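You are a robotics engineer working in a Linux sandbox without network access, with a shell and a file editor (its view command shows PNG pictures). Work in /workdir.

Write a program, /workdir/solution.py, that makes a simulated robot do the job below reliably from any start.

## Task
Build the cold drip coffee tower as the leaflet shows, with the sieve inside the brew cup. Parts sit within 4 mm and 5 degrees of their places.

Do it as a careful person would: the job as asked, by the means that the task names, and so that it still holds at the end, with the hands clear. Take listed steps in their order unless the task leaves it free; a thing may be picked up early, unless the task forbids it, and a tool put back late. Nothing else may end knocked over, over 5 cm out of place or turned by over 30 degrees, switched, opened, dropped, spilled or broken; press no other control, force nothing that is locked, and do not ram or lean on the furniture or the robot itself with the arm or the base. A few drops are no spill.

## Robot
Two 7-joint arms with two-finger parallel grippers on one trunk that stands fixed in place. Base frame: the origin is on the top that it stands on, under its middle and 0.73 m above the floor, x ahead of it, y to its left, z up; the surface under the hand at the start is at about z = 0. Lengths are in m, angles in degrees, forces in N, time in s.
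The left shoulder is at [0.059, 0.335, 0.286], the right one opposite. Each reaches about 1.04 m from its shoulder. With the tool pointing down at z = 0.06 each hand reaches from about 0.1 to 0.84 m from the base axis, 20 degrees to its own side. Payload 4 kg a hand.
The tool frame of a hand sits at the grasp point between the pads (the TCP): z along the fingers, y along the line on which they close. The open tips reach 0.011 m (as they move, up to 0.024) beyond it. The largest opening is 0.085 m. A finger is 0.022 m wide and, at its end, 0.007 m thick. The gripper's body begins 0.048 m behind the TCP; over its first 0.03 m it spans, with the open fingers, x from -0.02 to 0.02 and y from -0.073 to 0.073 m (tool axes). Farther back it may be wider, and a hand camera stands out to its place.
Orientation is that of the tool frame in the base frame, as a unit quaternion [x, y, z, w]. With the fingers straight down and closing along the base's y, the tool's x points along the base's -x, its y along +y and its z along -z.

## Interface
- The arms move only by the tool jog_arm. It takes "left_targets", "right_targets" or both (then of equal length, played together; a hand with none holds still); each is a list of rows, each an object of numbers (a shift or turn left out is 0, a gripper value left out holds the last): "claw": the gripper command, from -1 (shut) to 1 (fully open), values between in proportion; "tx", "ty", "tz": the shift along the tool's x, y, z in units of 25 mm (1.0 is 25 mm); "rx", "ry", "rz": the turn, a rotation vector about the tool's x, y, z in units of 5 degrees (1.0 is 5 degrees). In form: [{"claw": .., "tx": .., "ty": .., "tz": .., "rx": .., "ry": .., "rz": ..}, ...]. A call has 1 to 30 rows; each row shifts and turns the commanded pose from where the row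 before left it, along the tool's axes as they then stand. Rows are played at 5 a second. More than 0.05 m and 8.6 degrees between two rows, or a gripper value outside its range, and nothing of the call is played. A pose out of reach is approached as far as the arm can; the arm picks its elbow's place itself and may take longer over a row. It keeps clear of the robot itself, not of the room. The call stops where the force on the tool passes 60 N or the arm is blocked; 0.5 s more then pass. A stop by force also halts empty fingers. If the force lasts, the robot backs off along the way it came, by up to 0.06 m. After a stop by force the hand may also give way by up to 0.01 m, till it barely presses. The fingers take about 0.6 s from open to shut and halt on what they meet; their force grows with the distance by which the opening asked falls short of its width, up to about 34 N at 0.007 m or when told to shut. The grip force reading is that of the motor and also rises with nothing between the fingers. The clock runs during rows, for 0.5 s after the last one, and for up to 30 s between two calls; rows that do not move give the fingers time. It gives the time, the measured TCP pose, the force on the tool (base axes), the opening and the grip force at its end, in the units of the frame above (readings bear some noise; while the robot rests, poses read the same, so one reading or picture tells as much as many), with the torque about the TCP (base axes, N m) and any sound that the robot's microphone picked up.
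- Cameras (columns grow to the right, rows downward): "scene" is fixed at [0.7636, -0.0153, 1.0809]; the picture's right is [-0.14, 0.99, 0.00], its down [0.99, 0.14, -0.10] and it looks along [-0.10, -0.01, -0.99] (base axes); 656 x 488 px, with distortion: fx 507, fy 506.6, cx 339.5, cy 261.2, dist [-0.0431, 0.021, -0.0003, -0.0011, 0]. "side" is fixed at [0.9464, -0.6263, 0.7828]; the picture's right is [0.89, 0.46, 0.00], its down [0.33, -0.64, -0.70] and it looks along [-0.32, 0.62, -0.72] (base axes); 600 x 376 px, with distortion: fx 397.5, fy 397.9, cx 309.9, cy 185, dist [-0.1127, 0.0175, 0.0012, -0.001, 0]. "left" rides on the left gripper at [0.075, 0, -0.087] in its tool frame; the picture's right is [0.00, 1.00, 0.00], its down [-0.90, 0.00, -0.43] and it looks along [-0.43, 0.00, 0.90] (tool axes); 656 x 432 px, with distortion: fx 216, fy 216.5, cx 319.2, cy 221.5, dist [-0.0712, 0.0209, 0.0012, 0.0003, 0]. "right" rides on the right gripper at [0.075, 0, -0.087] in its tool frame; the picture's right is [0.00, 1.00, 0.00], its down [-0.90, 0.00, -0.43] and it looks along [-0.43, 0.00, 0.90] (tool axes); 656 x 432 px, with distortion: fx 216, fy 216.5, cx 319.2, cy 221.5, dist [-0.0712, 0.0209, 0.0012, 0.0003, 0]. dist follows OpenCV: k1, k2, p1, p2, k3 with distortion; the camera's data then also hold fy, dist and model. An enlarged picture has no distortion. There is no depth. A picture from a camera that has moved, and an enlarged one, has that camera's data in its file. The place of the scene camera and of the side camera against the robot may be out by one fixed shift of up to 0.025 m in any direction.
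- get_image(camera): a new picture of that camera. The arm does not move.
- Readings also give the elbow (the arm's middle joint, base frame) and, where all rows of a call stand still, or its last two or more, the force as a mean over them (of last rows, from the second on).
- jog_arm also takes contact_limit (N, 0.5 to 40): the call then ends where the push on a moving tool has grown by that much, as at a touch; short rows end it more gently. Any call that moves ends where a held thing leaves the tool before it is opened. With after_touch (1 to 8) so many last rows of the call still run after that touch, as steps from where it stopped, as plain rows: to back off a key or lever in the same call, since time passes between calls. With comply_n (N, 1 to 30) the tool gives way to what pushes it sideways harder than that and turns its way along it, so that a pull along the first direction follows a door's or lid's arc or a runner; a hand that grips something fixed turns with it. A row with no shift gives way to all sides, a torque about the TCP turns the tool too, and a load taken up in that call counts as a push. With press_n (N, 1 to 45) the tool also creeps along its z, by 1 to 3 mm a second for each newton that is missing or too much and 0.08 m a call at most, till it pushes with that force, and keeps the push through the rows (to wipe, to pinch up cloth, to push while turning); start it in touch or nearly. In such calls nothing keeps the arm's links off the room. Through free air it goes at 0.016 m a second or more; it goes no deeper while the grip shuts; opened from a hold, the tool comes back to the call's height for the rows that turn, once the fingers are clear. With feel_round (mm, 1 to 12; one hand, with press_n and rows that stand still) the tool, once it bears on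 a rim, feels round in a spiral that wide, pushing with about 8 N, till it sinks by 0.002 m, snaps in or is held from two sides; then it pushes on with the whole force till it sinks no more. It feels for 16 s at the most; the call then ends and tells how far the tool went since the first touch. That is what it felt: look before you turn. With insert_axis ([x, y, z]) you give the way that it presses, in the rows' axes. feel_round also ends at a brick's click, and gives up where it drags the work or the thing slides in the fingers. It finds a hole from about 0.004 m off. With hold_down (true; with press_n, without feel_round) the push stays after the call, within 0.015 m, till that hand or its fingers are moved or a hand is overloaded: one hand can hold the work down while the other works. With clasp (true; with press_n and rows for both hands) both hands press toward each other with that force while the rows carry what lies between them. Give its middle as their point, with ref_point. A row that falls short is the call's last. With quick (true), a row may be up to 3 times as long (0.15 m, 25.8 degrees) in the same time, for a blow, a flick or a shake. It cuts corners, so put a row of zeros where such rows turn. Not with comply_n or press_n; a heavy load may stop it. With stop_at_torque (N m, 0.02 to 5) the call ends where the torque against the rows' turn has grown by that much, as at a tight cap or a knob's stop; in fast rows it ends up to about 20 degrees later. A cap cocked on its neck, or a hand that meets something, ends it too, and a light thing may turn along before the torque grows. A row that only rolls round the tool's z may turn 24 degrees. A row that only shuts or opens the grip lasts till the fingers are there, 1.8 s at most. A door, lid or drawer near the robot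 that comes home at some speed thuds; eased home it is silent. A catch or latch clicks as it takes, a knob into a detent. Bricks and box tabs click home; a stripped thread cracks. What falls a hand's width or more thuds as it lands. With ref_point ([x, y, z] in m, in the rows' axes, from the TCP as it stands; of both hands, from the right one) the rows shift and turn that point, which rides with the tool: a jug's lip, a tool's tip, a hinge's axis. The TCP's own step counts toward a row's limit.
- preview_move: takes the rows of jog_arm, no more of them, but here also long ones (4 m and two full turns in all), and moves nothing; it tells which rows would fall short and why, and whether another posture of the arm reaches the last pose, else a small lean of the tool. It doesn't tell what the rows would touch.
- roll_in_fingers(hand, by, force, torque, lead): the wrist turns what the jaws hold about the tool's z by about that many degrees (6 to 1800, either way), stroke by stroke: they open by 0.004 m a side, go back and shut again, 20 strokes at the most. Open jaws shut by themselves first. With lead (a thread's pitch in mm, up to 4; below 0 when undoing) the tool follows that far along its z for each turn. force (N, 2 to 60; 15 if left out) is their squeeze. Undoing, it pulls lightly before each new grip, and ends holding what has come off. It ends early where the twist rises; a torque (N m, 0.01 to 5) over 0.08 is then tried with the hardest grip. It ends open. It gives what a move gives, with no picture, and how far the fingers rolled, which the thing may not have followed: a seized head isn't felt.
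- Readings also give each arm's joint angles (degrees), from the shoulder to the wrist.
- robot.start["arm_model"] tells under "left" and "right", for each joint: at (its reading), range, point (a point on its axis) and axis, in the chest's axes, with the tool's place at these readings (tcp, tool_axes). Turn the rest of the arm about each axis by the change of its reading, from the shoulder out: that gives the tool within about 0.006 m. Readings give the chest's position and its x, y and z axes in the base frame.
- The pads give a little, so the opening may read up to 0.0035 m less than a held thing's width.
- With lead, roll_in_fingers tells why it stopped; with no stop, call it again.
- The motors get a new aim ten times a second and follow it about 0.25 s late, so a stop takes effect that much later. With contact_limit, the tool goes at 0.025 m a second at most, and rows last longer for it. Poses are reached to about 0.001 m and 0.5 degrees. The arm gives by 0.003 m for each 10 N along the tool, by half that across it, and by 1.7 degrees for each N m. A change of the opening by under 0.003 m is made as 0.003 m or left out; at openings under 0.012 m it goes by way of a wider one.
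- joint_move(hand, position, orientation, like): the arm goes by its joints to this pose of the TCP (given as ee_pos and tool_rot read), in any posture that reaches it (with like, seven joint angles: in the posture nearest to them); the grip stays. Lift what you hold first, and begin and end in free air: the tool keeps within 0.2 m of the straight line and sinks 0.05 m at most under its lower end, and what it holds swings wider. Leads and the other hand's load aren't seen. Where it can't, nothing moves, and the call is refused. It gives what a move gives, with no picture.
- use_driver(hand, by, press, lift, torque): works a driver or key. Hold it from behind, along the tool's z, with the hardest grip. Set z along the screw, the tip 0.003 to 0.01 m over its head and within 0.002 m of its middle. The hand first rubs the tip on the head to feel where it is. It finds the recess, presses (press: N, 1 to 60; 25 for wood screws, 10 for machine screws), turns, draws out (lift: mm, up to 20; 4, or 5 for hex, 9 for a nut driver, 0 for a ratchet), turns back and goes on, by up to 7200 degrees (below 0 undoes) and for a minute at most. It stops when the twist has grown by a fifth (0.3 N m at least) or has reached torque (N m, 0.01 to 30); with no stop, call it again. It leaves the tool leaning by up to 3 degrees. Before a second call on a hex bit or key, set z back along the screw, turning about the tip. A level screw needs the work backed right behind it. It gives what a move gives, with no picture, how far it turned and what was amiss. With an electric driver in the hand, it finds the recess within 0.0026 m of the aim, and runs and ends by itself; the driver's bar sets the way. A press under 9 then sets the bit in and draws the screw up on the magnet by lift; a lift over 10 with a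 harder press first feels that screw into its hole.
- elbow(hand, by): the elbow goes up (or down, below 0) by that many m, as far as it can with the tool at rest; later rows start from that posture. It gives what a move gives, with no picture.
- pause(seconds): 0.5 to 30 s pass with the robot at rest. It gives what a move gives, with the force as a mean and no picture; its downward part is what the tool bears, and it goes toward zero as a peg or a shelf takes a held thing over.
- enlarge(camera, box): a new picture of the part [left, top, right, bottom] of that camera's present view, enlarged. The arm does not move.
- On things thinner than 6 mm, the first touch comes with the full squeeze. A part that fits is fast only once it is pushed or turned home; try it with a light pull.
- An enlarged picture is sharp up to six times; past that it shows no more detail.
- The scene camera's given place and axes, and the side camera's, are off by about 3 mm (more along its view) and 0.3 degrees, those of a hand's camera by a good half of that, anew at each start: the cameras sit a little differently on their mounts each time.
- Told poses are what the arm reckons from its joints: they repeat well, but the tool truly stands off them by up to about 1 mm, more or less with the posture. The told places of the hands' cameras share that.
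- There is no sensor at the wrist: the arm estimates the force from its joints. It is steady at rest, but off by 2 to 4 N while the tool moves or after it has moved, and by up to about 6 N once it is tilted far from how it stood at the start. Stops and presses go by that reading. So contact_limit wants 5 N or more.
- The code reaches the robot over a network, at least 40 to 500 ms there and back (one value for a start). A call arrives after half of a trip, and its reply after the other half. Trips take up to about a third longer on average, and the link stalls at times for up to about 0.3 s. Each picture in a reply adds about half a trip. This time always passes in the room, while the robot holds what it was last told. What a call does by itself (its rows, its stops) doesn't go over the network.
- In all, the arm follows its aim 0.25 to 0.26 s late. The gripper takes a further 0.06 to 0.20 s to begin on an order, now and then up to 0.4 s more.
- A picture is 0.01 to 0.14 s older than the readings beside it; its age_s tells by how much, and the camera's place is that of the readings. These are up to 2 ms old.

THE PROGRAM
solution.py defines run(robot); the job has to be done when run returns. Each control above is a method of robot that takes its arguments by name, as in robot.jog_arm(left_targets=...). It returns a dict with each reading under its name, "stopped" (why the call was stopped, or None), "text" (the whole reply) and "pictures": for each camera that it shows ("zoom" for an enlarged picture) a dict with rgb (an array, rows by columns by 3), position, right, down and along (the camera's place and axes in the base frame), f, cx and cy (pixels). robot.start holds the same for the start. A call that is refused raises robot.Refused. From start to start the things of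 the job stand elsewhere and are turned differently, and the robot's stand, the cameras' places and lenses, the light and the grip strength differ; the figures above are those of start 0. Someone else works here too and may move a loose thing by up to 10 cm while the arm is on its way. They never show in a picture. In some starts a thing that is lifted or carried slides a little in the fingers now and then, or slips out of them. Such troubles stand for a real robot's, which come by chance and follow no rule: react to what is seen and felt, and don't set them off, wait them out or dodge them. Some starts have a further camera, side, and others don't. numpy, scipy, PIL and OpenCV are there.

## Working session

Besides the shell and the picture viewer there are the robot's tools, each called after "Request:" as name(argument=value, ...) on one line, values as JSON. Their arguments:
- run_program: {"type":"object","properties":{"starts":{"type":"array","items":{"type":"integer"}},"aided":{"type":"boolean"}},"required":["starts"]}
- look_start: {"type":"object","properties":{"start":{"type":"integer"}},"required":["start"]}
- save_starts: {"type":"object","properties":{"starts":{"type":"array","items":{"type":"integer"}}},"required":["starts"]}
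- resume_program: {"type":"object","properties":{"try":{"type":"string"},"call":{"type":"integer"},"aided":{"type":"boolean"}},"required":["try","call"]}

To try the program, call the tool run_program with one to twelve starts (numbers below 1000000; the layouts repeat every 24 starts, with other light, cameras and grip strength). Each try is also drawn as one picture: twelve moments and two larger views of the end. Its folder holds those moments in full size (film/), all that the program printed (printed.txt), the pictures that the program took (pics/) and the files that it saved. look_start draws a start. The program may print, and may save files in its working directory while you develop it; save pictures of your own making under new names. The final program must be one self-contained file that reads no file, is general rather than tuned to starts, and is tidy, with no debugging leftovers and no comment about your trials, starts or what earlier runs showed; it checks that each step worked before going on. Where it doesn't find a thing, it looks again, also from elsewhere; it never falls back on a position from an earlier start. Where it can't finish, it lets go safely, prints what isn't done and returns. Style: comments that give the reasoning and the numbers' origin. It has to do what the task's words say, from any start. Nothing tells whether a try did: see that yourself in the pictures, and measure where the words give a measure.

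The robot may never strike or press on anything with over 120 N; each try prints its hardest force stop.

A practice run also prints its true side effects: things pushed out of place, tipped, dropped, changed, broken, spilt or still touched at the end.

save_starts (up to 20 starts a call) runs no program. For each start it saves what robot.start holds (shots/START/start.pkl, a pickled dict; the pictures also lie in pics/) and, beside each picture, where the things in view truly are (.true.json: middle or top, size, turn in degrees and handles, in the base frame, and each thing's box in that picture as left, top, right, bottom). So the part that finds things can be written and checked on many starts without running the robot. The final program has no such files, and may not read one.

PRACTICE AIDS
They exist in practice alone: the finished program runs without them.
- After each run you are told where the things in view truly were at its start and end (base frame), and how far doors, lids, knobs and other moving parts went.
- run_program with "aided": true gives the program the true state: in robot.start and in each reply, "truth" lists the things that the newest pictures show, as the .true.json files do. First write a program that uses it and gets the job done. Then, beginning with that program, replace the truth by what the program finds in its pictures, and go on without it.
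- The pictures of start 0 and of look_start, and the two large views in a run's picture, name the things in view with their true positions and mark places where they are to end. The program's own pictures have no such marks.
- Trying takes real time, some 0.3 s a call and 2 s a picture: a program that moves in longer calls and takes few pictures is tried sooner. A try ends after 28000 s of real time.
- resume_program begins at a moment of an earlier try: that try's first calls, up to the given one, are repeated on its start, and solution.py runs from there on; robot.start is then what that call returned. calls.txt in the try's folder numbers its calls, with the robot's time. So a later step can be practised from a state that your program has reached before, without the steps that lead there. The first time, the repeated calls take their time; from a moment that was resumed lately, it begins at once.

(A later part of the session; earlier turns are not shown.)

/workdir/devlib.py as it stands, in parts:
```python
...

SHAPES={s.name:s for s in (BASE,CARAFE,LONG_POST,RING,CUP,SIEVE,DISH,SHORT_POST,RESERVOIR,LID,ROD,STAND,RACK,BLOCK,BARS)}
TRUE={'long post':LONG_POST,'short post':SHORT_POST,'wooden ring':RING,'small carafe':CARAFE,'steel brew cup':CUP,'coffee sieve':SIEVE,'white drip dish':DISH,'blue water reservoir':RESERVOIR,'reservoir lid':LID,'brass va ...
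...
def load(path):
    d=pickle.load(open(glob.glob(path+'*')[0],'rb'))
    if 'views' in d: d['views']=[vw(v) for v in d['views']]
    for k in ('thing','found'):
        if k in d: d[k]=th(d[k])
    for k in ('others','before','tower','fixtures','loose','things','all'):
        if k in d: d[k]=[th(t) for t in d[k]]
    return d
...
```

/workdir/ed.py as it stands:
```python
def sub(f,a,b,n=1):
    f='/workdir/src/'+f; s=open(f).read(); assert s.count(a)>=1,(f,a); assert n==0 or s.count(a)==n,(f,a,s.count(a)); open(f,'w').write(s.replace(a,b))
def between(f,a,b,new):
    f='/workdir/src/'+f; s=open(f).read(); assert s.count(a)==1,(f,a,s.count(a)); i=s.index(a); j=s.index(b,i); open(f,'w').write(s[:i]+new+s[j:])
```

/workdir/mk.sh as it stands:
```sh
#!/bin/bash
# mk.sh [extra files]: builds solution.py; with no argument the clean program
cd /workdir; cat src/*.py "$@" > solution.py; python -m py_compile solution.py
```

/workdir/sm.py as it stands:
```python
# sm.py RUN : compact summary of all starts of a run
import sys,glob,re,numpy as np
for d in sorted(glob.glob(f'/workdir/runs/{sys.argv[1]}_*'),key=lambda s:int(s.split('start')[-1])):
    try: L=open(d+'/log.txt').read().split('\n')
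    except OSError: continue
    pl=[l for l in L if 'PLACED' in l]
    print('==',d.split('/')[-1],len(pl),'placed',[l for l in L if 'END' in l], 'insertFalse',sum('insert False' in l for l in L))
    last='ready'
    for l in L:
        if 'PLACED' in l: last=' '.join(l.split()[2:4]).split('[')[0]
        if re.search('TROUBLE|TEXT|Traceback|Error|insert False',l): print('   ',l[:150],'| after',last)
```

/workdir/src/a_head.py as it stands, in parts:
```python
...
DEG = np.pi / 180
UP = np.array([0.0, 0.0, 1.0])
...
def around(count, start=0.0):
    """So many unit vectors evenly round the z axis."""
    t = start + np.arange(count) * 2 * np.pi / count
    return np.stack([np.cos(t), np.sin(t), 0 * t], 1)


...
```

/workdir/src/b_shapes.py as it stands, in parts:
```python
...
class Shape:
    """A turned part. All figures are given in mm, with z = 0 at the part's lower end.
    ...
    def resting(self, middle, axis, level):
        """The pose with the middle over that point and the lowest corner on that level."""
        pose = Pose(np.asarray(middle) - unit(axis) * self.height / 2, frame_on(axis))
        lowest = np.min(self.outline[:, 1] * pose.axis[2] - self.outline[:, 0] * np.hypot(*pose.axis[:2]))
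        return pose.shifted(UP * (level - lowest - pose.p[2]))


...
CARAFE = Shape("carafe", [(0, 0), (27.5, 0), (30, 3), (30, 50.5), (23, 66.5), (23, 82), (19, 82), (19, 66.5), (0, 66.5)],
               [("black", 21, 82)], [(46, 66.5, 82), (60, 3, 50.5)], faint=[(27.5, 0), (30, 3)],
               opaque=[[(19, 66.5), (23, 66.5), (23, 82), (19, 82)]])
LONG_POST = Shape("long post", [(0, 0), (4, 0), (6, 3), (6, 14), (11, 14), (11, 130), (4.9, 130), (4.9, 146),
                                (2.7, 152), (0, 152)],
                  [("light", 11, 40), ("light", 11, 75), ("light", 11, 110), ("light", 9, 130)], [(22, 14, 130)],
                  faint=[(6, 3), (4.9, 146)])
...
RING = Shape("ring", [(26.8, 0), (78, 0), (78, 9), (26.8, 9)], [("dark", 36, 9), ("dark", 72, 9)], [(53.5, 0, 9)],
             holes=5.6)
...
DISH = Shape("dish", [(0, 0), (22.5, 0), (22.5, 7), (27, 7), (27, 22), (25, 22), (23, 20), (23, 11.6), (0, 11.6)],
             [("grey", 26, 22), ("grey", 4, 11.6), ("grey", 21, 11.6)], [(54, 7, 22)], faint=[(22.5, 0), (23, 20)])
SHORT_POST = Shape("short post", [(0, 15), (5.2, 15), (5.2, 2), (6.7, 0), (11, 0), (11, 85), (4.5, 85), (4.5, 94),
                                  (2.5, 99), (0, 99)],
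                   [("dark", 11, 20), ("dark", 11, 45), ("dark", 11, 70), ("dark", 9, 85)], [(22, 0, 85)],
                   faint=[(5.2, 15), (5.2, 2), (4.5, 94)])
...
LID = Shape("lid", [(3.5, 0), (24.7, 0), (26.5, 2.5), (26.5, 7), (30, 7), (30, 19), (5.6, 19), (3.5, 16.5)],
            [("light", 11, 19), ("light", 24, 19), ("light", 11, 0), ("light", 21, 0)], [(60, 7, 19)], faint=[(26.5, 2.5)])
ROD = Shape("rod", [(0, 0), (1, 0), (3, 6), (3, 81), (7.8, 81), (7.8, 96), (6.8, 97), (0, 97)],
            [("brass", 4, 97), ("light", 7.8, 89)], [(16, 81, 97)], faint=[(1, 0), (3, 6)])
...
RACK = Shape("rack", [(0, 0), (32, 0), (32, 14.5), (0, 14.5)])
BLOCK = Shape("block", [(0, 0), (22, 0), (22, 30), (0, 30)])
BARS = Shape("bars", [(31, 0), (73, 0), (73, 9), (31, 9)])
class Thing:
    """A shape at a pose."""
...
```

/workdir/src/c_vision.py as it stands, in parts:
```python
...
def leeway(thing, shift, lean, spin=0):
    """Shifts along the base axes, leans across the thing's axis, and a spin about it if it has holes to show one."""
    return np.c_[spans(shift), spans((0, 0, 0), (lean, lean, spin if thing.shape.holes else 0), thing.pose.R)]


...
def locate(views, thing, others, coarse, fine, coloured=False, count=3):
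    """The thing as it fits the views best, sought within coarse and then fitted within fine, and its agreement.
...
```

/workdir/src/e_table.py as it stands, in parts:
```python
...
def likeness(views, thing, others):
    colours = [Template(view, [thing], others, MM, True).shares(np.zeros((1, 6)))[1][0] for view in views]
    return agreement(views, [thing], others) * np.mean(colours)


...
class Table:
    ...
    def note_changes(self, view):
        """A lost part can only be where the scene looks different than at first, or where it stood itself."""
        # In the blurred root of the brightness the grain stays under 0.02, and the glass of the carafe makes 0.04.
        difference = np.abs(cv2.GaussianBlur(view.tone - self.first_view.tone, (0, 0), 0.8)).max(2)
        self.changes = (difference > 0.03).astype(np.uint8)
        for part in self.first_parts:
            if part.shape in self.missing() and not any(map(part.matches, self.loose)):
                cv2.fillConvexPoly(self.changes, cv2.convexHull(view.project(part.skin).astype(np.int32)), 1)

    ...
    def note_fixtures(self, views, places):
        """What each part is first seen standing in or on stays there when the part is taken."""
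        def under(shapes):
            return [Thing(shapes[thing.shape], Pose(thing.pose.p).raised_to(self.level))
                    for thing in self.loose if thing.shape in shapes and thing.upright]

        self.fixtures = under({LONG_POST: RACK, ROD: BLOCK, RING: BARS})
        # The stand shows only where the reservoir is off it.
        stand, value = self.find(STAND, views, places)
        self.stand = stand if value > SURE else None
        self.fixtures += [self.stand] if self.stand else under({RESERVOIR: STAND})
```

View /workdir/pics/ch_017_start10.png

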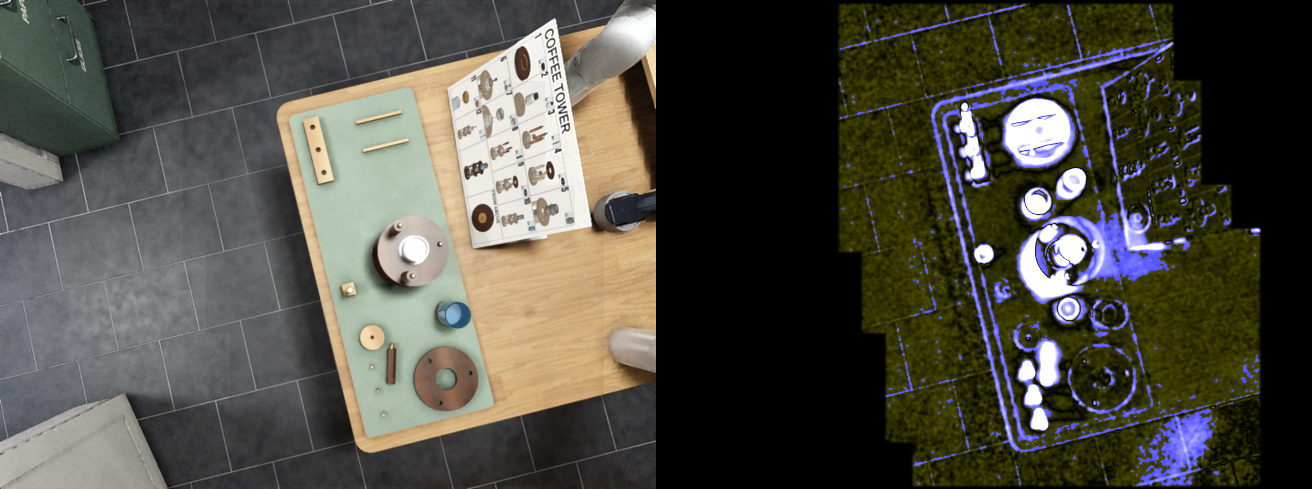

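```bash
cd /workdir; cat > t19.py <<'E'
from devlib import *
import collections
R=collections.defaultdict(list); F=collections.defaultdict(list); rng=np.random.default_rng(0)
for run in sys.argv[1:]:
  for f in sorted(glob.glob(f'runs/{run}/d*_loc_*')):
    d=pickle.load(open(f,'rb'))
    if len(d['views'])!=2 or d['views'][0]['name']!=d['views'][1]['name']: continue
    d=load(f); V=d['views']; t=d['found']; o=d['others']
    R[t.shape.name].append([round(float(likeness([v],t,o)),2) for v in V])
    for tilt in (0,90):
        s=[t.shape,LONG_POST,SHORT_POST,ROD,LID,DISH,CARAFE][rng.integers(7)]
        if s is RING: continue
        g=Thing(s,s.resting(t.middle+0.02*around(1,rng.random()*6)[0],around(1,rng.random()*6)[0]*np.sin(tilt*DEG)+UP*np.cos(tilt*DEG),0.008))
        if s is t.shape and tilt==0: continue
        c,fi=(leeway(g,(12,12,10),0,4),leeway(g,(2,2,2),1,2)) if tilt==0 else (leeway(g,(12,12,15),18,6),leeway(g,(2,2,2),4,2))
        g,_=locate(V,g,o,c,fi); F[s.name].append(round(float(min(likeness([v],g,o) for v in V)),2))
for k in R: print('true',k,sorted(min(x) for x in R[k])[:6],'mean',sorted(round(np.mean(x),2) for x in R[k])[:3])
for k in F: print('false',k,sorted(F[k])[::-1][:6],len(F[k]))
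E
(python t19.py 017_start0 017_start9 017_start10 016_start5 016_start6 > /tmp/a.txt &  python t19.py 017_start11 017_start14 016_start8 016_start12 016_start13 > /tmp/b.txt; wait); cat /tmp/a.txt /tmp/b.txt | sed 's/np.float64//g'
```

```text
true reservoir [0.41, 0.41, 0.45, 0.45, 0.47, 0.55] mean [(0.48), (0.57), (0.6)]
true carafe [0.74, 0.83, 0.86, 0.86, 0.86] mean [(0.78), (0.84), (0.88)]
true long post [0.65, 0.69, 0.73, 0.74, 0.75, 0.76] mean [(0.74), (0.75), (0.77)]
true ring [0.72, 0.75, 0.76, 0.78, 0.79, 0.8] mean [(0.73), (0.75), (0.77)]
true cup [0.62, 0.7, 0.7, 0.71, 0.71, 0.79] mean [(0.62), (0.72), (0.72)]
true sieve [0.68, 0.76, 0.79, 0.8, 0.82] mean [(0.74), (0.8), (0.8)]
true dish [0.63, 0.79, 0.81, 0.81, 0.87] mean [(0.7), (0.82), (0.82)]
true short post [0.47, 0.52, 0.54, 0.54, 0.6, 0.6] mean [(0.52), (0.64), (0.64)]
true lid [0.74, 0.81, 0.82, 0.86, 0.88, 0.95] mean [(0.78), (0.84), (0.86)]
true rod [0.66, 0.7, 0.74, 0.74, 0.75] mean [(0.71), (0.74), (0.74)]
false dish [0.34, 0.29, 0.25, 0.25, 0.24, 0.23] 23
false lid [0.23, 0.22, 0.19, 0.16, 0.16, 0.16] 28
false carafe [0.37, 0.36, 0.3, 0.3, 0.27, 0.26] 26
false long post [0.19, 0.19, 0.17, 0.15, 0.13, 0.12] 24
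false short post [0.24, 0.24, 0.22, 0.22, 0.21, 0.19] 27
false rod [0.31, 0.23, 0.2, 0.19, 0.17, 0.17] 18
false sieve [0.31, 0.08] 2
false cup [0.36, 0.3, 0.22] 3
true reservoir [0.39, 0.42, 0.53, 0.55, 0.57, 0.58] mean [(0.43), (0.5), (0.56)]
true carafe [0.63, 0.79, 0.87, 0.88, 0.88] mean [(0.65), (0.82), (0.88)]
true long post [0.65, 0.72, 0.74, 0.75, 0.8, 0.82] mean [(0.72), (0.77), (0.78)]
true ring [0.71, 0.74, 0.8, 0.81, 0.83, 0.84] mean [(0.72), (0.74), (0.81)]
true cup [0.38, 0.63, 0.63, 0.65, 0.65] mean [(0.58), (0.69), (0.69)]
true sieve [0.73, 0.77, 0.82, 0.83, 0.89] mean [(0.74), (0.78), (0.82)]
true dish [0.54, 0.71, 0.73, 0.82, 0.82] mean [(0.54), (0.74), (0.77)]
true short post [0.49, 0.5, 0.52, 0.54, 0.54, 0.62] mean [(0.59), (0.6), (0.61)]
true lid [0.84, 0.86, 0.89, 0.91, 0.95] mean [(0.86), (0.88), (0.91)]
true rod [0.58, 0.7, 0.73, 0.75, 0.79] mean [(0.68), (0.71), (0.74)]
false dish [0.45, 0.31, 0.31, 0.25, 0.23, 0.14] 20
false lid [0.33, 0.29, 0.28, 0.28, 0.28, 0.25] 37
false carafe [0.35, 0.35, 0.34, 0.29, 0.27, 0.27] 24
false long post [0.23, 0.23, 0.19, 0.19, 0.17, 0.16] 21
false short post [0.24, 0.23, 0.21, 0.2, 0.19, 0.18] 26
false reservoir [0.59, 0.26, 0.22] 3
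false rod [0.35, 0.23, 0.23, 0.2, 0.17, 0.13] 21
```

```bash
cd /workdir; cat > e1.py <<'E'
from ed import *
sub('e_table.py','''        difference = np.abs(cv2.GaussianBlur(view.tone - self.first_view.tone, (0, 0), 0.8)).max(2)
''','''        exposure = np.median(self.first_view.tone / view.tone, (0, 1))
        difference = np.abs(cv2.GaussianBlur(view.tone * exposure - self.first_view.tone, (0, 0), 0.8)).max(2)
''')
sub('e_table.py','under({LONG_POST: RACK, ROD: BLOCK, RING: BARS})','under({LONG_POST: RACK, SHORT_POST: PEG, ROD: BLOCK, RING: BARS})')
sub('b_shapes.py','''BLOCK = Shape(''','''PEG = Shape("peg", [(0, 0), (6, 0), (6, 14), (0, 14)])
BLOCK = Shape(''')
E
python e1.py; sed -i 's/STAND,RACK,/STAND,PEG,RACK,/' devlib.py; ./mk.sh dev/hook.py
```

```text
(no output)
```

Request:
run_program(starts=[15,16,17,18,19], aided=true)

```text
start 15: the program ran to its end; ended at 1050 s after 613 calls; force stops 0; side effects: none; picture: runs/018_start15/film.png
truly, at the start (base frame, m): long post middle [0.695, -0.225, 0.085], turned 90.0 degrees; short post middle [0.695, 0.275, 0.058], turned 90.0 degrees; long post middle [0.695, -0.285, 0.085], turned 90.0 degrees; short post middle [0.695, 0.335, 0.058], turned 90.0 degrees; long post middle [0.695, -0.345, 0.085], turned 90.0 degrees; short post middle [0.695, 0.395, 0.058], turned 90.0 degrees; wooden ring middle [0.525, -0.295, 0.023], turned 90.0 degrees; wooden ring middle [0.525, 0.345, 0.023], turned 90.0 degrees; small carafe middle [0.462, -0.169, 0.049], turned -80.0 degrees; steel brew cup middle [0.59, -0.14, 0.038], turned 90.0 degrees; coffee sieve middle [0.73, -0.079, 0.03], turned -59.0 degrees; white drip dish middle [0.589, 0.174, 0.019], turned 50.0 degrees; blue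 water reservoir middle [0.48, 0.19, 0.061], turned 90.0 degrees; reservoir lid middle [0.729, 0.203, 0.018], turned 118.0 degrees; brass valve rod middle [0.704, 0.076, 0.057], turned 90.0 degrees; coffee tower leaflet middle [0.269, -0.137, 0.133], turned 93.0 degrees
truly, at the end (base frame, m): long post middle [0.58, 0.077, 0.09], turned 90.0 degrees; short post middle [0.58, 0.077, 0.202], turned 30.0 degrees; long post middle [0.489, 0.025, 0.09], turned 124.0 degrees; short post middle [0.49, 0.025, 0.202], turned 62.0 degrees; long post middle [0.58, -0.027, 0.09], turned 90.0 degrees; short post middle [0.58, -0.027, 0.202], turned 5.0 degrees; wooden ring middle [0.549, 0.026, 0.242], turned 90.0 degrees; wooden ring middle [0.55, 0.025, 0.148], turned -30.0 degrees; small carafe middle [0.55, 0.025, 0.069], turned -66.0 degrees; steel brew cup middle [0.549, 0.026, 0.15], turned 120.0 degrees; coffee sieve middle [0.549, 0.025, 0.146], turned -42.0 degrees; white drip dish middle [0.549, 0.026, 0.184], turned 69.0 degrees; blue water reservoir middle [0.549, 0.026, 0.269], turned 66.0 degrees; reservoir lid middle [0.549, 0.027, 0.324], turned 87.0 degrees; brass valve rod middle [0.548, 0.026, 0.302], turned 134.0 degrees
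Trouble: the dish slipped out of the fingers.
The tower is built.

start 16: the program ran to its end; ended at 1292 s after 700 calls; force stops 0; side effects: none; picture: runs/018_start16/film.png
truly, at the start (base frame, m): long post middle [0.695, -0.275, 0.085], turned 90.0 degrees; short post middle [0.695, 0.225, 0.058], turned 90.0 degrees; long post middle [0.695, -0.335, 0.085], turned 90.0 degrees; short post middle [0.695, 0.285, 0.058], turned 90.0 degrees; long post middle [0.695, -0.395, 0.085], turned 90.0 degrees; short post middle [0.695, 0.345, 0.058], turned 90.0 degrees; wooden ring middle [0.525, -0.345, 0.023], turned 90.0 degrees; wooden ring middle [0.525, 0.295, 0.023], turned 90.0 degrees; small carafe middle [0.46, -0.207, 0.049], turned -172.0 degrees; steel brew cup middle [0.59, -0.19, 0.038], turned 90.0 degrees; coffee sieve middle [0.728, -0.052, 0.03], turned -92.0 degrees; white drip dish middle [0.567, 0.154, 0.019], turned 3.0 degrees; blue water reservoir middle [0.48, 0.14, 0.061], turned 90.0 degrees; reservoir lid middle [0.713, 0.119, 0.018], turned 150.0 degrees; brass valve rod middle [0.704, 0.026, 0.057], turned 90.0 degrees; tower base middle [0.55, -0.025, 0.021], turned 90.0 degrees
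truly, at the end (base frame, m): long post middle [0.49, -0.025, 0.09], turned 120.0 degrees; short post middle [0.49, -0.025, 0.202], turned 37.0 degrees; long post middle [0.58, -0.077, 0.09], turned 90.0 degrees; short post middle [0.58, 0.027, 0.202], turned 90.0 degrees; long post middle [0.58, 0.027, 0.09], turned 135.0 degrees; short post middle [0.58, -0.078, 0.202], turned 77.0 degrees; wooden ring middle [0.549, -0.025, 0.242], turned 90.0 degrees; wooden ring middle [0.551, -0.026, 0.148], turned 90.0 degrees; small carafe middle [0.55, -0.025, 0.069], turned -142.0 degrees; steel brew cup middle [0.55, -0.025, 0.15], turned 97.0 degrees; coffee sieve middle [0.549, -0.026, 0.146], turned -95.0 degrees; white drip dish middle [0.55, -0.025, 0.184], turned -27.0 degrees; blue water reservoir middle [0.549, -0.024, 0.269], turned 75.0 degrees; reservoir lid middle [0.55, -0.025, 0.324], turned 163.0 degrees; brass valve rod middle [0.55, -0.024, 0.302], turned 105.0 degrees; coffee tower leaflet middle [0.283, -0.223, 0.133], turned 84.0 degrees
Trouble: the cup slipped out of the fingers.
Trouble: the short post slipped out of the fingers.
Trouble: the short post cannot be taken as it seems to lie.
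Trouble: the short post cannot be taken as it seems to lie.
Trouble: the short post cannot be taken as it seems to lie.
Trouble: the short post slipped out of the fingers.
Trouble: the short post cannot be taken as it seems to lie.
Trouble: the lid was not between the fingers.
The tower is built.

start 17: the program ran to its end; ended at 1113 s after 652 calls; force stops 0; side effects: none; picture: runs/018_start17/film.png
truly, at the start (base frame, m): long post middle [0.695, -0.275, 0.085], turned 90.0 degrees; short post middle [0.695, 0.225, 0.058], turned 90.0 degrees; long post middle [0.695, -0.335, 0.085], turned 90.0 degrees; short post middle [0.695, 0.285, 0.058], turned 90.0 degrees; long post middle [0.695, -0.395, 0.085], turned 90.0 degrees; short post middle [0.695, 0.345, 0.058], turned 90.0 degrees; wooden ring middle [0.525, -0.345, 0.023], turned 90.0 degrees; wooden ring middle [0.525, 0.295, 0.023], turned 90.0 degrees; small carafe middle [0.466, -0.169, 0.049], turned -135.0 degrees; steel brew cup middle [0.581, -0.162, 0.038], turned 140.0 degrees; coffee sieve middle [0.69, -0.216, 0.03], turned 107.0 degrees; white drip dish middle [0.633, 0.116, 0.019], turned -24.0 degrees; blue water reservoir middle [0.48, 0.14, 0.061], turned 90.0 degrees; reservoir lid middle [0.726, 0.087, 0.018], turned 162.0 degrees; brass valve rod middle [0.704, 0.026, 0.057], turned 90.0 degrees; coffee tower leaflet middle [0.258, -0.224, 0.133], turned 93.0 degrees
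truly, at the end (base frame, m): long post middle [0.58, -0.077, 0.09], turned 90.0 degrees; short post middle [0.581, 0.027, 0.202], turned 105.0 degrees; long post middle [0.58, 0.027, 0.09], turned 104.0 degrees; short post middle [0.489, -0.025, 0.202], turned 49.0 degrees; long post middle [0.49, -0.025, 0.09], turned 136.0 degrees; short post middle [0.579, -0.077, 0.202], turned 76.0 degrees; wooden ring middle [0.55, -0.024, 0.148], turned 90.0 degrees; wooden ring middle [0.55, -0.025, 0.242], turned 89.0 degrees; small carafe middle [0.55, -0.025, 0.069], turned -121.0 degrees; steel brew cup middle [0.55, -0.025, 0.15], turned -72.0 degrees; coffee sieve middle [0.55, -0.024, 0.146], turned 123.0 degrees; white drip dish middle [0.55, -0.025, 0.184], turned -39.0 degrees; blue water reservoir middle [0.549, -0.024, 0.269], turned 60.0 degrees; reservoir lid middle [0.549, -0.024, 0.324], turned -171.0 degrees; brass valve rod middle [0.55, -0.024, 0.302], turned 121.0 degrees; coffee tower leaflet middle [0.258, -0.224, 0.133], turned 93.0 degrees
Trouble: the short post slipped out of the fingers.
The tower is built.

start 18: the program ran to its end; ended at 1279 s after 632 calls; force stops 0; side effects: none; picture: runs/018_start18/film.png
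truly, at the start (base frame, m): long post middle [0.695, -0.275, 0.085], turned 90.0 degrees; short post middle [0.695, 0.225, 0.058], turned 90.0 degrees; long post middle [0.695, -0.335, 0.085], turned 90.0 degrees; short post middle [0.695, 0.285, 0.058], turned 90.0 degrees; long post middle [0.695, -0.395, 0.085], turned 90.0 degrees; short post middle [0.695, 0.345, 0.058], turned 90.0 degrees; wooden ring middle [0.525, -0.345, 0.023], turned 90.0 degrees; wooden ring middle [0.525, 0.295, 0.023], turned 90.0 degrees; small carafe middle [0.514, -0.173, 0.049], turned 140.0 degrees; steel brew cup middle [0.624, -0.21, 0.038], turned -80.0 degrees; coffee sieve middle [0.733, -0.169, 0.03], turned 116.0 degrees; white drip dish middle [0.578, 0.114, 0.019], turned -87.0 degrees; blue water reservoir middle [0.48, 0.14, 0.061], turned 90.0 degrees; reservoir lid middle [0.735, -0.032, 0.018], turned -80.0 degrees; brass valve rod middle [0.704, 0.026, 0.057], turned 90.0 degrees; coffee tower leaflet middle [0.275, -0.211, 0.133], turned 88.0 degrees
truly, at the end (base frame, m): long post middle [0.58, 0.027, 0.09], turned 119.0 degrees; short post middle [0.58, -0.078, 0.202], turned 30.0 degrees; long post middle [0.58, -0.077, 0.09], turned 90.0 degrees; short post middle [0.581, 0.027, 0.202], turned 103.0 degrees; long post middle [0.49, -0.026, 0.09], turned 135.0 degrees; short post middle [0.49, -0.026, 0.202], turned 45.0 degrees; wooden ring middle [0.55, -0.025, 0.148], turned 90.0 degrees; wooden ring middle [0.55, -0.026, 0.242], turned 90.0 degrees; small carafe middle [0.549, -0.025, 0.069], turned 154.0 degrees; steel brew cup middle [0.549, -0.026, 0.15], turned -64.0 degrees; coffee sieve middle [0.55, -0.026, 0.146], turned 141.0 degrees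; white drip dish middle [0.549, -0.026, 0.184], turned -58.0 degrees; blue water reservoir middle [0.549, -0.025, 0.269], turned 60.0 degrees; reservoir lid middle [0.549, -0.024, 0.324], turned -94.0 degrees; brass valve rod middle [0.549, -0.024, 0.302], turned 120.0 degrees; coffee tower leaflet middle [0.275, -0.211, 0.133], turned 88.0 degrees
The tower is built.

start 19: the program ran to its end; ended at 1011 s after 596 calls; force stops 0; side effects: none; picture: runs/018_start19/film.png
truly, at the start (base frame, m): long post middle [0.695, -0.275, 0.085], turned 90.0 degrees; short post middle [0.695, 0.225, 0.058], turned 90.0 degrees; long post middle [0.695, -0.335, 0.085], turned 90.0 degrees; short post middle [0.695, 0.285, 0.058], turned 90.0 degrees; long post middle [0.695, -0.395, 0.085], turned 90.0 degrees; short post middle [0.695, 0.345, 0.058], turned 90.0 degrees; wooden ring middle [0.525, -0.345, 0.023], turned 90.0 degrees; wooden ring middle [0.525, 0.295, 0.023], turned 90.0 degrees; small carafe middle [0.502, -0.206, 0.049], turned -80.0 degrees; steel brew cup middle [0.59, -0.19, 0.038], turned 90.0 degrees; coffee sieve middle [0.676, -0.075, 0.03], turned 65.0 degrees; white drip dish middle [0.562, 0.17, 0.019], turned -175.0 degrees; blue water reservoir middle [0.48, 0.14, 0.061], turned 90.0 degrees; reservoir lid middle [0.665, 0.16, 0.018], turned -168.0 degrees; brass valve rod middle [0.704, 0.026, 0.057], turned 90.0 degrees; coffee tower leaflet middle [0.275, -0.228, 0.133], turned 89.0 degrees
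truly, at the end (base frame, m): long post middle [0.49, -0.025, 0.09], turned 120.0 degrees; short post middle [0.58, 0.027, 0.202], turned 75.0 degrees; long post middle [0.58, -0.077, 0.09], turned 90.0 degrees; short post middle [0.58, -0.078, 0.202], turned 16.0 degrees; long post middle [0.58, 0.027, 0.09], turned 135.0 degrees; short post middle [0.49, -0.025, 0.202], turned 45.0 degrees; wooden ring middle [0.549, -0.025, 0.242], turned 90.0 degrees; wooden ring middle [0.55, -0.025, 0.148], turned 90.0 degrees; small carafe middle [0.549, -0.026, 0.069], turned -50.0 degrees; steel brew cup middle [0.549, -0.025, 0.15], turned 108.0 degrees; coffee sieve middle [0.55, -0.025, 0.146], turned 83.0 degrees; white drip dish middle [0.55, -0.025, 0.184], turned 170.0 degrees; blue water reservoir middle [0.549, -0.025, 0.269], turned 75.0 degrees; reservoir lid middle [0.55, -0.025, 0.324], turned -135.0 degrees; brass valve rod middle [0.55, -0.025, 0.302], turned 121.0 degrees; coffee tower leaflet middle [0.275, -0.228, 0.133], turned 89.0 degrees
The tower is built.
```

```bash
cd /workdir; python sm.py 018; awk '/short post slipped/{f=1} f{print; n++} n>120{exit}' runs/018_start16/log.txt | grep -v 'SNAP\|CHOOSE None\|insert True\|grip right 85' | cut -c1-170
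```

```text
== 018_start15 15 placed ['1050.4 END real 1373 rss 455 MB'] insertFalse 0
     535.8 TROUBLE the dish slipped out of the fingers | after sieve 
== 018_start16 15 placed ['1291.5 END real 1771 rss 453 MB'] insertFalse 0
     394.2 TROUBLE the cup slipped out of the fingers | after ring 
     723.5 TROUBLE the short post slipped out of the fingers | after short post
     727.0 TROUBLE the short post cannot be taken as it seems to lie | after short post
     727.0 TROUBLE the short post cannot be taken as it seems to lie | after short post
     727.0 TROUBLE the short post cannot be taken as it seems to lie | after short post
     882.6 TROUBLE the short post slipped out of the fingers | after short post
     888.7 TROUBLE the short post cannot be taken as it seems to lie | after short post
    1138.7 TROUBLE the lid was not between the fingers | after reservoir 
== 018_start17 15 placed ['1112.9 END real 1442 rss 449 MB'] insertFalse 2
     493.7   insert False miss 5.5 | after cup 
     680.0 TROUBLE the short post slipped out of the fingers | after short post
    1066.3   insert False miss 12.4 | after lid 
== 018_start18 15 placed ['1279.3 END real 1665 rss 446 MB'] insertFalse 3
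    1159.9   insert False miss 8.6 | after lid 
    1190.4   insert False miss 8.9 | after lid 
    1220.6   insert False miss 8.5 | after lid 
== 018_start19 15 placed ['1011.0 END real 1290 rss 448 MB'] insertFalse 0
 723.5 TROUBLE the short post slipped out of the fingers
 723.5       TRUTH short post [637. 211.  19.] tilt 90
 727.0   confirm - [('ring', 0.77), ('reservoir', 0.64), ('lid', 0.83), ('rod', 0.76)]  []
 727.0 changes d068
 727.0 gather d069 1.2s missing ['short post']
 727.0 gather d070 11.3s missing []
 727.0     short post [601.  203.8   9.4] tilt 94.3 0.80 credit [1.]
 727.0 CHOOSE ('left', 'short post [629.2 214.7   7.6] tilt 0.0', 'tilt 0', array([ 0.  ,  0.  , 79.24]), 'slack', 0.008, 'cost 0.25') 0.0s
 727.0 CHOOSE ('left', 'short post [644.2 119.7  18.6] tilt 90.0', 'tilt 90', array([-16.24,   0.  ,  76.  ]), 'slack', 0.008, 'cost 7.64') 2.2s
 727.0 CHOOSE ('left', 'short post [644.2 249.7  18.6] tilt 90.0', 'tilt 90', array([-16.24,   0.  ,  76.  ]), 'slack', 0.008, 'cost 7.64') 2.3s
 727.0 CHOOSE ('left', 'short post [629.2 145.2  18.6] tilt 90.0', 'tilt 45', array([16.53,  0.  , 88.53]), 'slack', 0.008, 'cost 6.59') 1.4s
 727.0 CHOOSE ('left', 'short post [629.2 244.2  18.6] tilt 90.0', 'tilt 90', array([-16.24,   0.  ,  76.  ]), 'slack', 0.008, 'cost 7.64') 1.9s
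 727.0 TROUBLE the short post cannot be taken as it seems to lie
 727.0   confirm - [('ring', 0.77), ('reservoir', 0.65), ('lid', 0.83), ('rod', 0.76)]  []
 727.0 changes d071
 727.0 gather d072 1.0s missing ['short post']
 727.0 gather d073 10.8s missing []
 727.0     short post [684.  222.9   1.6] tilt 86.6 0.74 credit [1.]
 727.0 CHOOSE ('left', 'short post [615.8 212.1   7.6] tilt 0.0', 'tilt 0', array([ 0.  ,  0.  , 79.24]), 'slack', 0.008, 'cost 0.25') 0.0s
 727.0 CHOOSE ('right', 'short post [665.3 192.1  18.6] tilt 90.0', 'tilt 60', array([-21.  ,   0.  ,  71.62]), 'slack', 0.008, 'cost 8.77') 3.1s
 727.0 CHOOSE ('left', 'short post [650.8 137.1  18.6] tilt 90.0', 'tilt 90', array([-16.24,   0.  ,  68.5 ]), 'slack', 0.008, 'cost 7.76') 2.2s
 727.0 CHOOSE ('left', 'short post [650.8 247.1  18.6] tilt 90.0', 'tilt 90', array([-16.24,   0.  ,  76.  ]), 'slack', 0.008, 'cost 7.64') 2.0s
 727.0 CHOOSE ('left', 'short post [635.8 162.6  18.6] tilt 90.0', 'tilt 45', array([16.53,  0.  , 88.53]), 'slack', 0.008, 'cost 6.59') 1.2s
 727.0 CHOOSE ('left', 'short post [635.8 261.6  18.6] tilt 90.0', 'tilt 75', array([-18.92,   0.  ,  85.89]), 'slack', 0.008, 'cost 7.78') 2.1s
 727.0 TROUBLE the short post cannot be taken as it seems to lie
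 727.0   confirm - [('ring', 0.78), ('reservoir', 0.65), ('lid', 0.83), ('rod', 0.75)]  []
 727.0 changes d074
 727.0 gather d075 1.1s missing ['short post']
 727.0 gather d076 10.5s missing []
 727.0     short post [588.9 202.6   0. ] tilt 82.2 0.64 credit [1.]
 727.0 CHOOSE ('left', 'short post [617.  212.    7.6] tilt 0.0', 'tilt 0', array([ 0.  ,  0.  , 77.74]), 'slack', 0.008, 'cost 0.28') 0.1s
 727.0 CHOOSE ('right', 'short post [666.5 192.   18.6] tilt 90.0', 'tilt 60', array([-21.  ,   0.  ,  71.62]), 'slack', 0.008, 'cost 8.77') 3.4s
 727.0 CHOOSE ('left', 'short post [652.  137.   18.6] tilt 90.0', 'tilt 90', array([-16.24,   0.  ,  68.5 ]), 'slack', 0.008, 'cost 7.76') 2.5s
 727.0 CHOOSE ('left', 'short post [652.  247.   18.6] tilt 90.0', 'tilt 90', array([-16.24,   0.  ,  76.  ]), 'slack', 0.008, 'cost 7.64') 3.1s
 727.0 CHOOSE ('left', 'short post [617.  142.5  18.6] tilt 90.0', 'tilt 45', array([16.53,  0.  , 79.53]), 'slack', 0.008, 'cost 6.74') 2.1s
 727.0 CHOOSE ('left', 'short post [637.  261.5  18.6] tilt 90.0', 'tilt 90', array([-16.24,   0.  ,  76.  ]), 'slack', 0.008, 'cost 7.64') 2.3s
 727.0 TROUBLE the short post cannot be taken as it seems to lie
 727.0   confirm - [('ring', 0.78), ('reservoir', 0.65), ('lid', 0.83), ('rod', 0.75)]  []
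 727.0 gather d077 1.2s missing ['short post']
 727.0 gather d078 24.7s missing []
 727.0     short post [605.2 203.9  14.8] tilt 73.6 0.72 credit [1.]
 727.0 CHOOSE ('left', 'short post [605.2 203.9  14.8] tilt 73.6', 'tilt 75', array([-15.92,   0.  ,  57.39]), 'slack', 0.008, 'cost 7.06') 2.7s
 853.7   grip left 38.0 -> 38.1 0.0
 860.7   locate d079 short post [602.3 203.1  18.9] tilt 89.5 moved [-1.34  1.74 -9.49] 16.1deg agr [0.58 0.63] shifts [0. 0. 0.] [0. 0. 0.] 0.7s
 860.7   locate d080 short post [602.2 203.   19.2] tilt 89.6 moved [-0.11 -0.1   0.21] 0.1deg agr [0.57 0.64] shifts [0. 0. 0.] [0. 0. 0.] 0.4s
 860.7 CHOOSE ('left', 'short post [602.2 203.   19.2] tilt 89.6', 'tilt 90', array([-16.24,   0.  ,  76.  ]), 'slack', 0.008, 'cost 7.64') 3.5s
 866.3   grip left 38.0 -> 38.1 0.0
 870.1   locate d081 short post [602.  203.2  18.8] tilt 89.5 moved [-0.24  0.34 -0.24] 0.1deg agr [0.74 0.69] shifts [0. 0. 0.] [0. 0. 0.] 0.6s
 870.1   locate d082 short post [601.9 203.3  18.9] tilt 89.5 moved [-0.02  0.    0.04] 0.0deg agr [0.74 0.69] shifts [0. 0. 0.] [0. 0. 0.] 0.4s
 873.4   locate d083 short post [601.9 203.1  19. ] tilt 89.5 moved [-0.01 -0.15  0.08] 0.0deg agr [0.86] shifts [0. 0. 0.] 0.1s
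 876.6   feel left left 1.5 F [ 1.3 -1.  -0.5] j [ -3  63 -33  62  35  64 137] 
 880.5   grip left 0.0 -> 22.1 24.9
 882.6 TROUBLE the short post slipped out of the fingers
 882.6       TRUTH short post [640. 249.  19.] tilt 90
 883.7       TRUTH short post [637. 260.  19.] tilt 90
 888.7   confirm - [('ring', 0.77), ('reservoir', 0.65), ('lid', 0.83), ('rod', 0.74)]  []
 888.7 changes d084
 888.7 gather d085 1.1s missing ['short post']
 888.7 gather d086 11.4s missing []
 888.7     short post [603.2 252.3  10. ] tilt 88.5 0.78 credit [1.]
 888.7 CHOOSE ('left', 'short post [631.2 244.1   7.6] tilt 0.0', 'tilt 0', array([ 0.  ,  0.  , 76.24]), 'slack', 0.008, 'cost 0.30') 0.1s
 888.7 CHOOSE ('left', 'short post [646.2 129.1  18.6] tilt 90.0', 'tilt 90', array([-16.24,   0.  ,  76.  ]), 'slack', 0.008, 'cost 7.64') 2.8s
 888.7 CHOOSE ('left', 'short post [646.2 239.1  18.6] tilt 90.0', 'tilt 90', array([-16.24,   0.  ,  68.5 ]), 'slack', 0.008, 'cost 7.76') 3.4s
 888.7 CHOOSE ('left', 'short post [651.2 214.6  18.6] tilt 90.0', 'tilt 45', array([16.53,  0.  , 96.03]), 'slack', 0.008, 'cost 7.71') 2.3s
 888.7 CHOOSE ('left', 'short post [651.2 313.6  18.6] tilt 90.0', 'tilt 60', array([-21.  ,   0.  ,  71.62]), 'slack', 0.008, 'cost 8.77') 2.9s
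 888.7 TROUBLE the short post cannot be taken as it seems to lie
 888.7   confirm - [('ring', 0.77), ('reservoir', 0.66), ('lid', 0.83), ('rod', 0.75)]  []
 888.7 changes d087
 888.7 gather d088 1.1s missing ['short post']
 888.7 gather d089 10.5s missing []
 888.7     short post [687.5 272.6  13.8] tilt 85.2 0.73 credit [1.]
 888.7 CHOOSE ('left', 'short post [687.5 272.6  13.8] tilt 85.2', 'tilt 75', array([-15.92,   0.  ,  72.39]), 'slack', 0.008, 'cost 6.81') 3.0s
 937.8   grip left 38.0 -> 38.1 0.1
 942.8   locate d090 short post [685.3 271.6  18.7] tilt 89.9 moved [-2.47 -0.45  0.88] 4.7deg agr [0.85 0.77] shifts [0. 0. 0.] [0. 0. 0.] 0.6s
 942.8   locate d091 short post [685.3 271.6  18.8] tilt 89.9 moved [-0.  0.  0.] 0.0deg agr [0.85 0.77] shifts [0. 0. 0.] [0. 0. 0.] 0.5s
 947.1   locate d092 short post [685.4 271.2  18.9] tilt 89.9 moved [ 0.08 -0.47  0.13] 0.0deg agr [0.84] shifts [0. 0. 0.] 0.1s
 950.3   feel left left 1.2 F [ 1.9 -2.3 -0.7] j [ 12  45   2  98  13  25 -37] 
 952.4   grip left 0.0 -> 22.1 25.0
 965.9   locate d093 short post [489.3 -24.8 195.7] tilt 0.2 moved [-0.19  0.65  0.76] 0.3deg agr [0.8  0.79] shifts [-0.2  -0.    0.93] [-0.02  0.04  0.36] 0.5s
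 971.9   locate d094 short post [489.9 -24.9 171.4] tilt 0.3 moved [ 0.34 -0.11 -0.41] 0.3deg agr [0.77 0.73] shifts [-0.21  0.09  0.58] [-0.12  0.3   0.08] 0.5s
 979.2   feel left left 0.3 F [-0.4 -1.8 -0.2] j [-37  90 -91 124 -55 -19 -37] 
 979.2   locate d095 short post [488.8 -24.5 152.6] tilt 0.2 moved [-0.16  0.17  0.04] 0.3deg agr [0.79 0.75] shifts [-0.34  0.22  0.68] [-0.15  0.27  0.09] 0.5s
```

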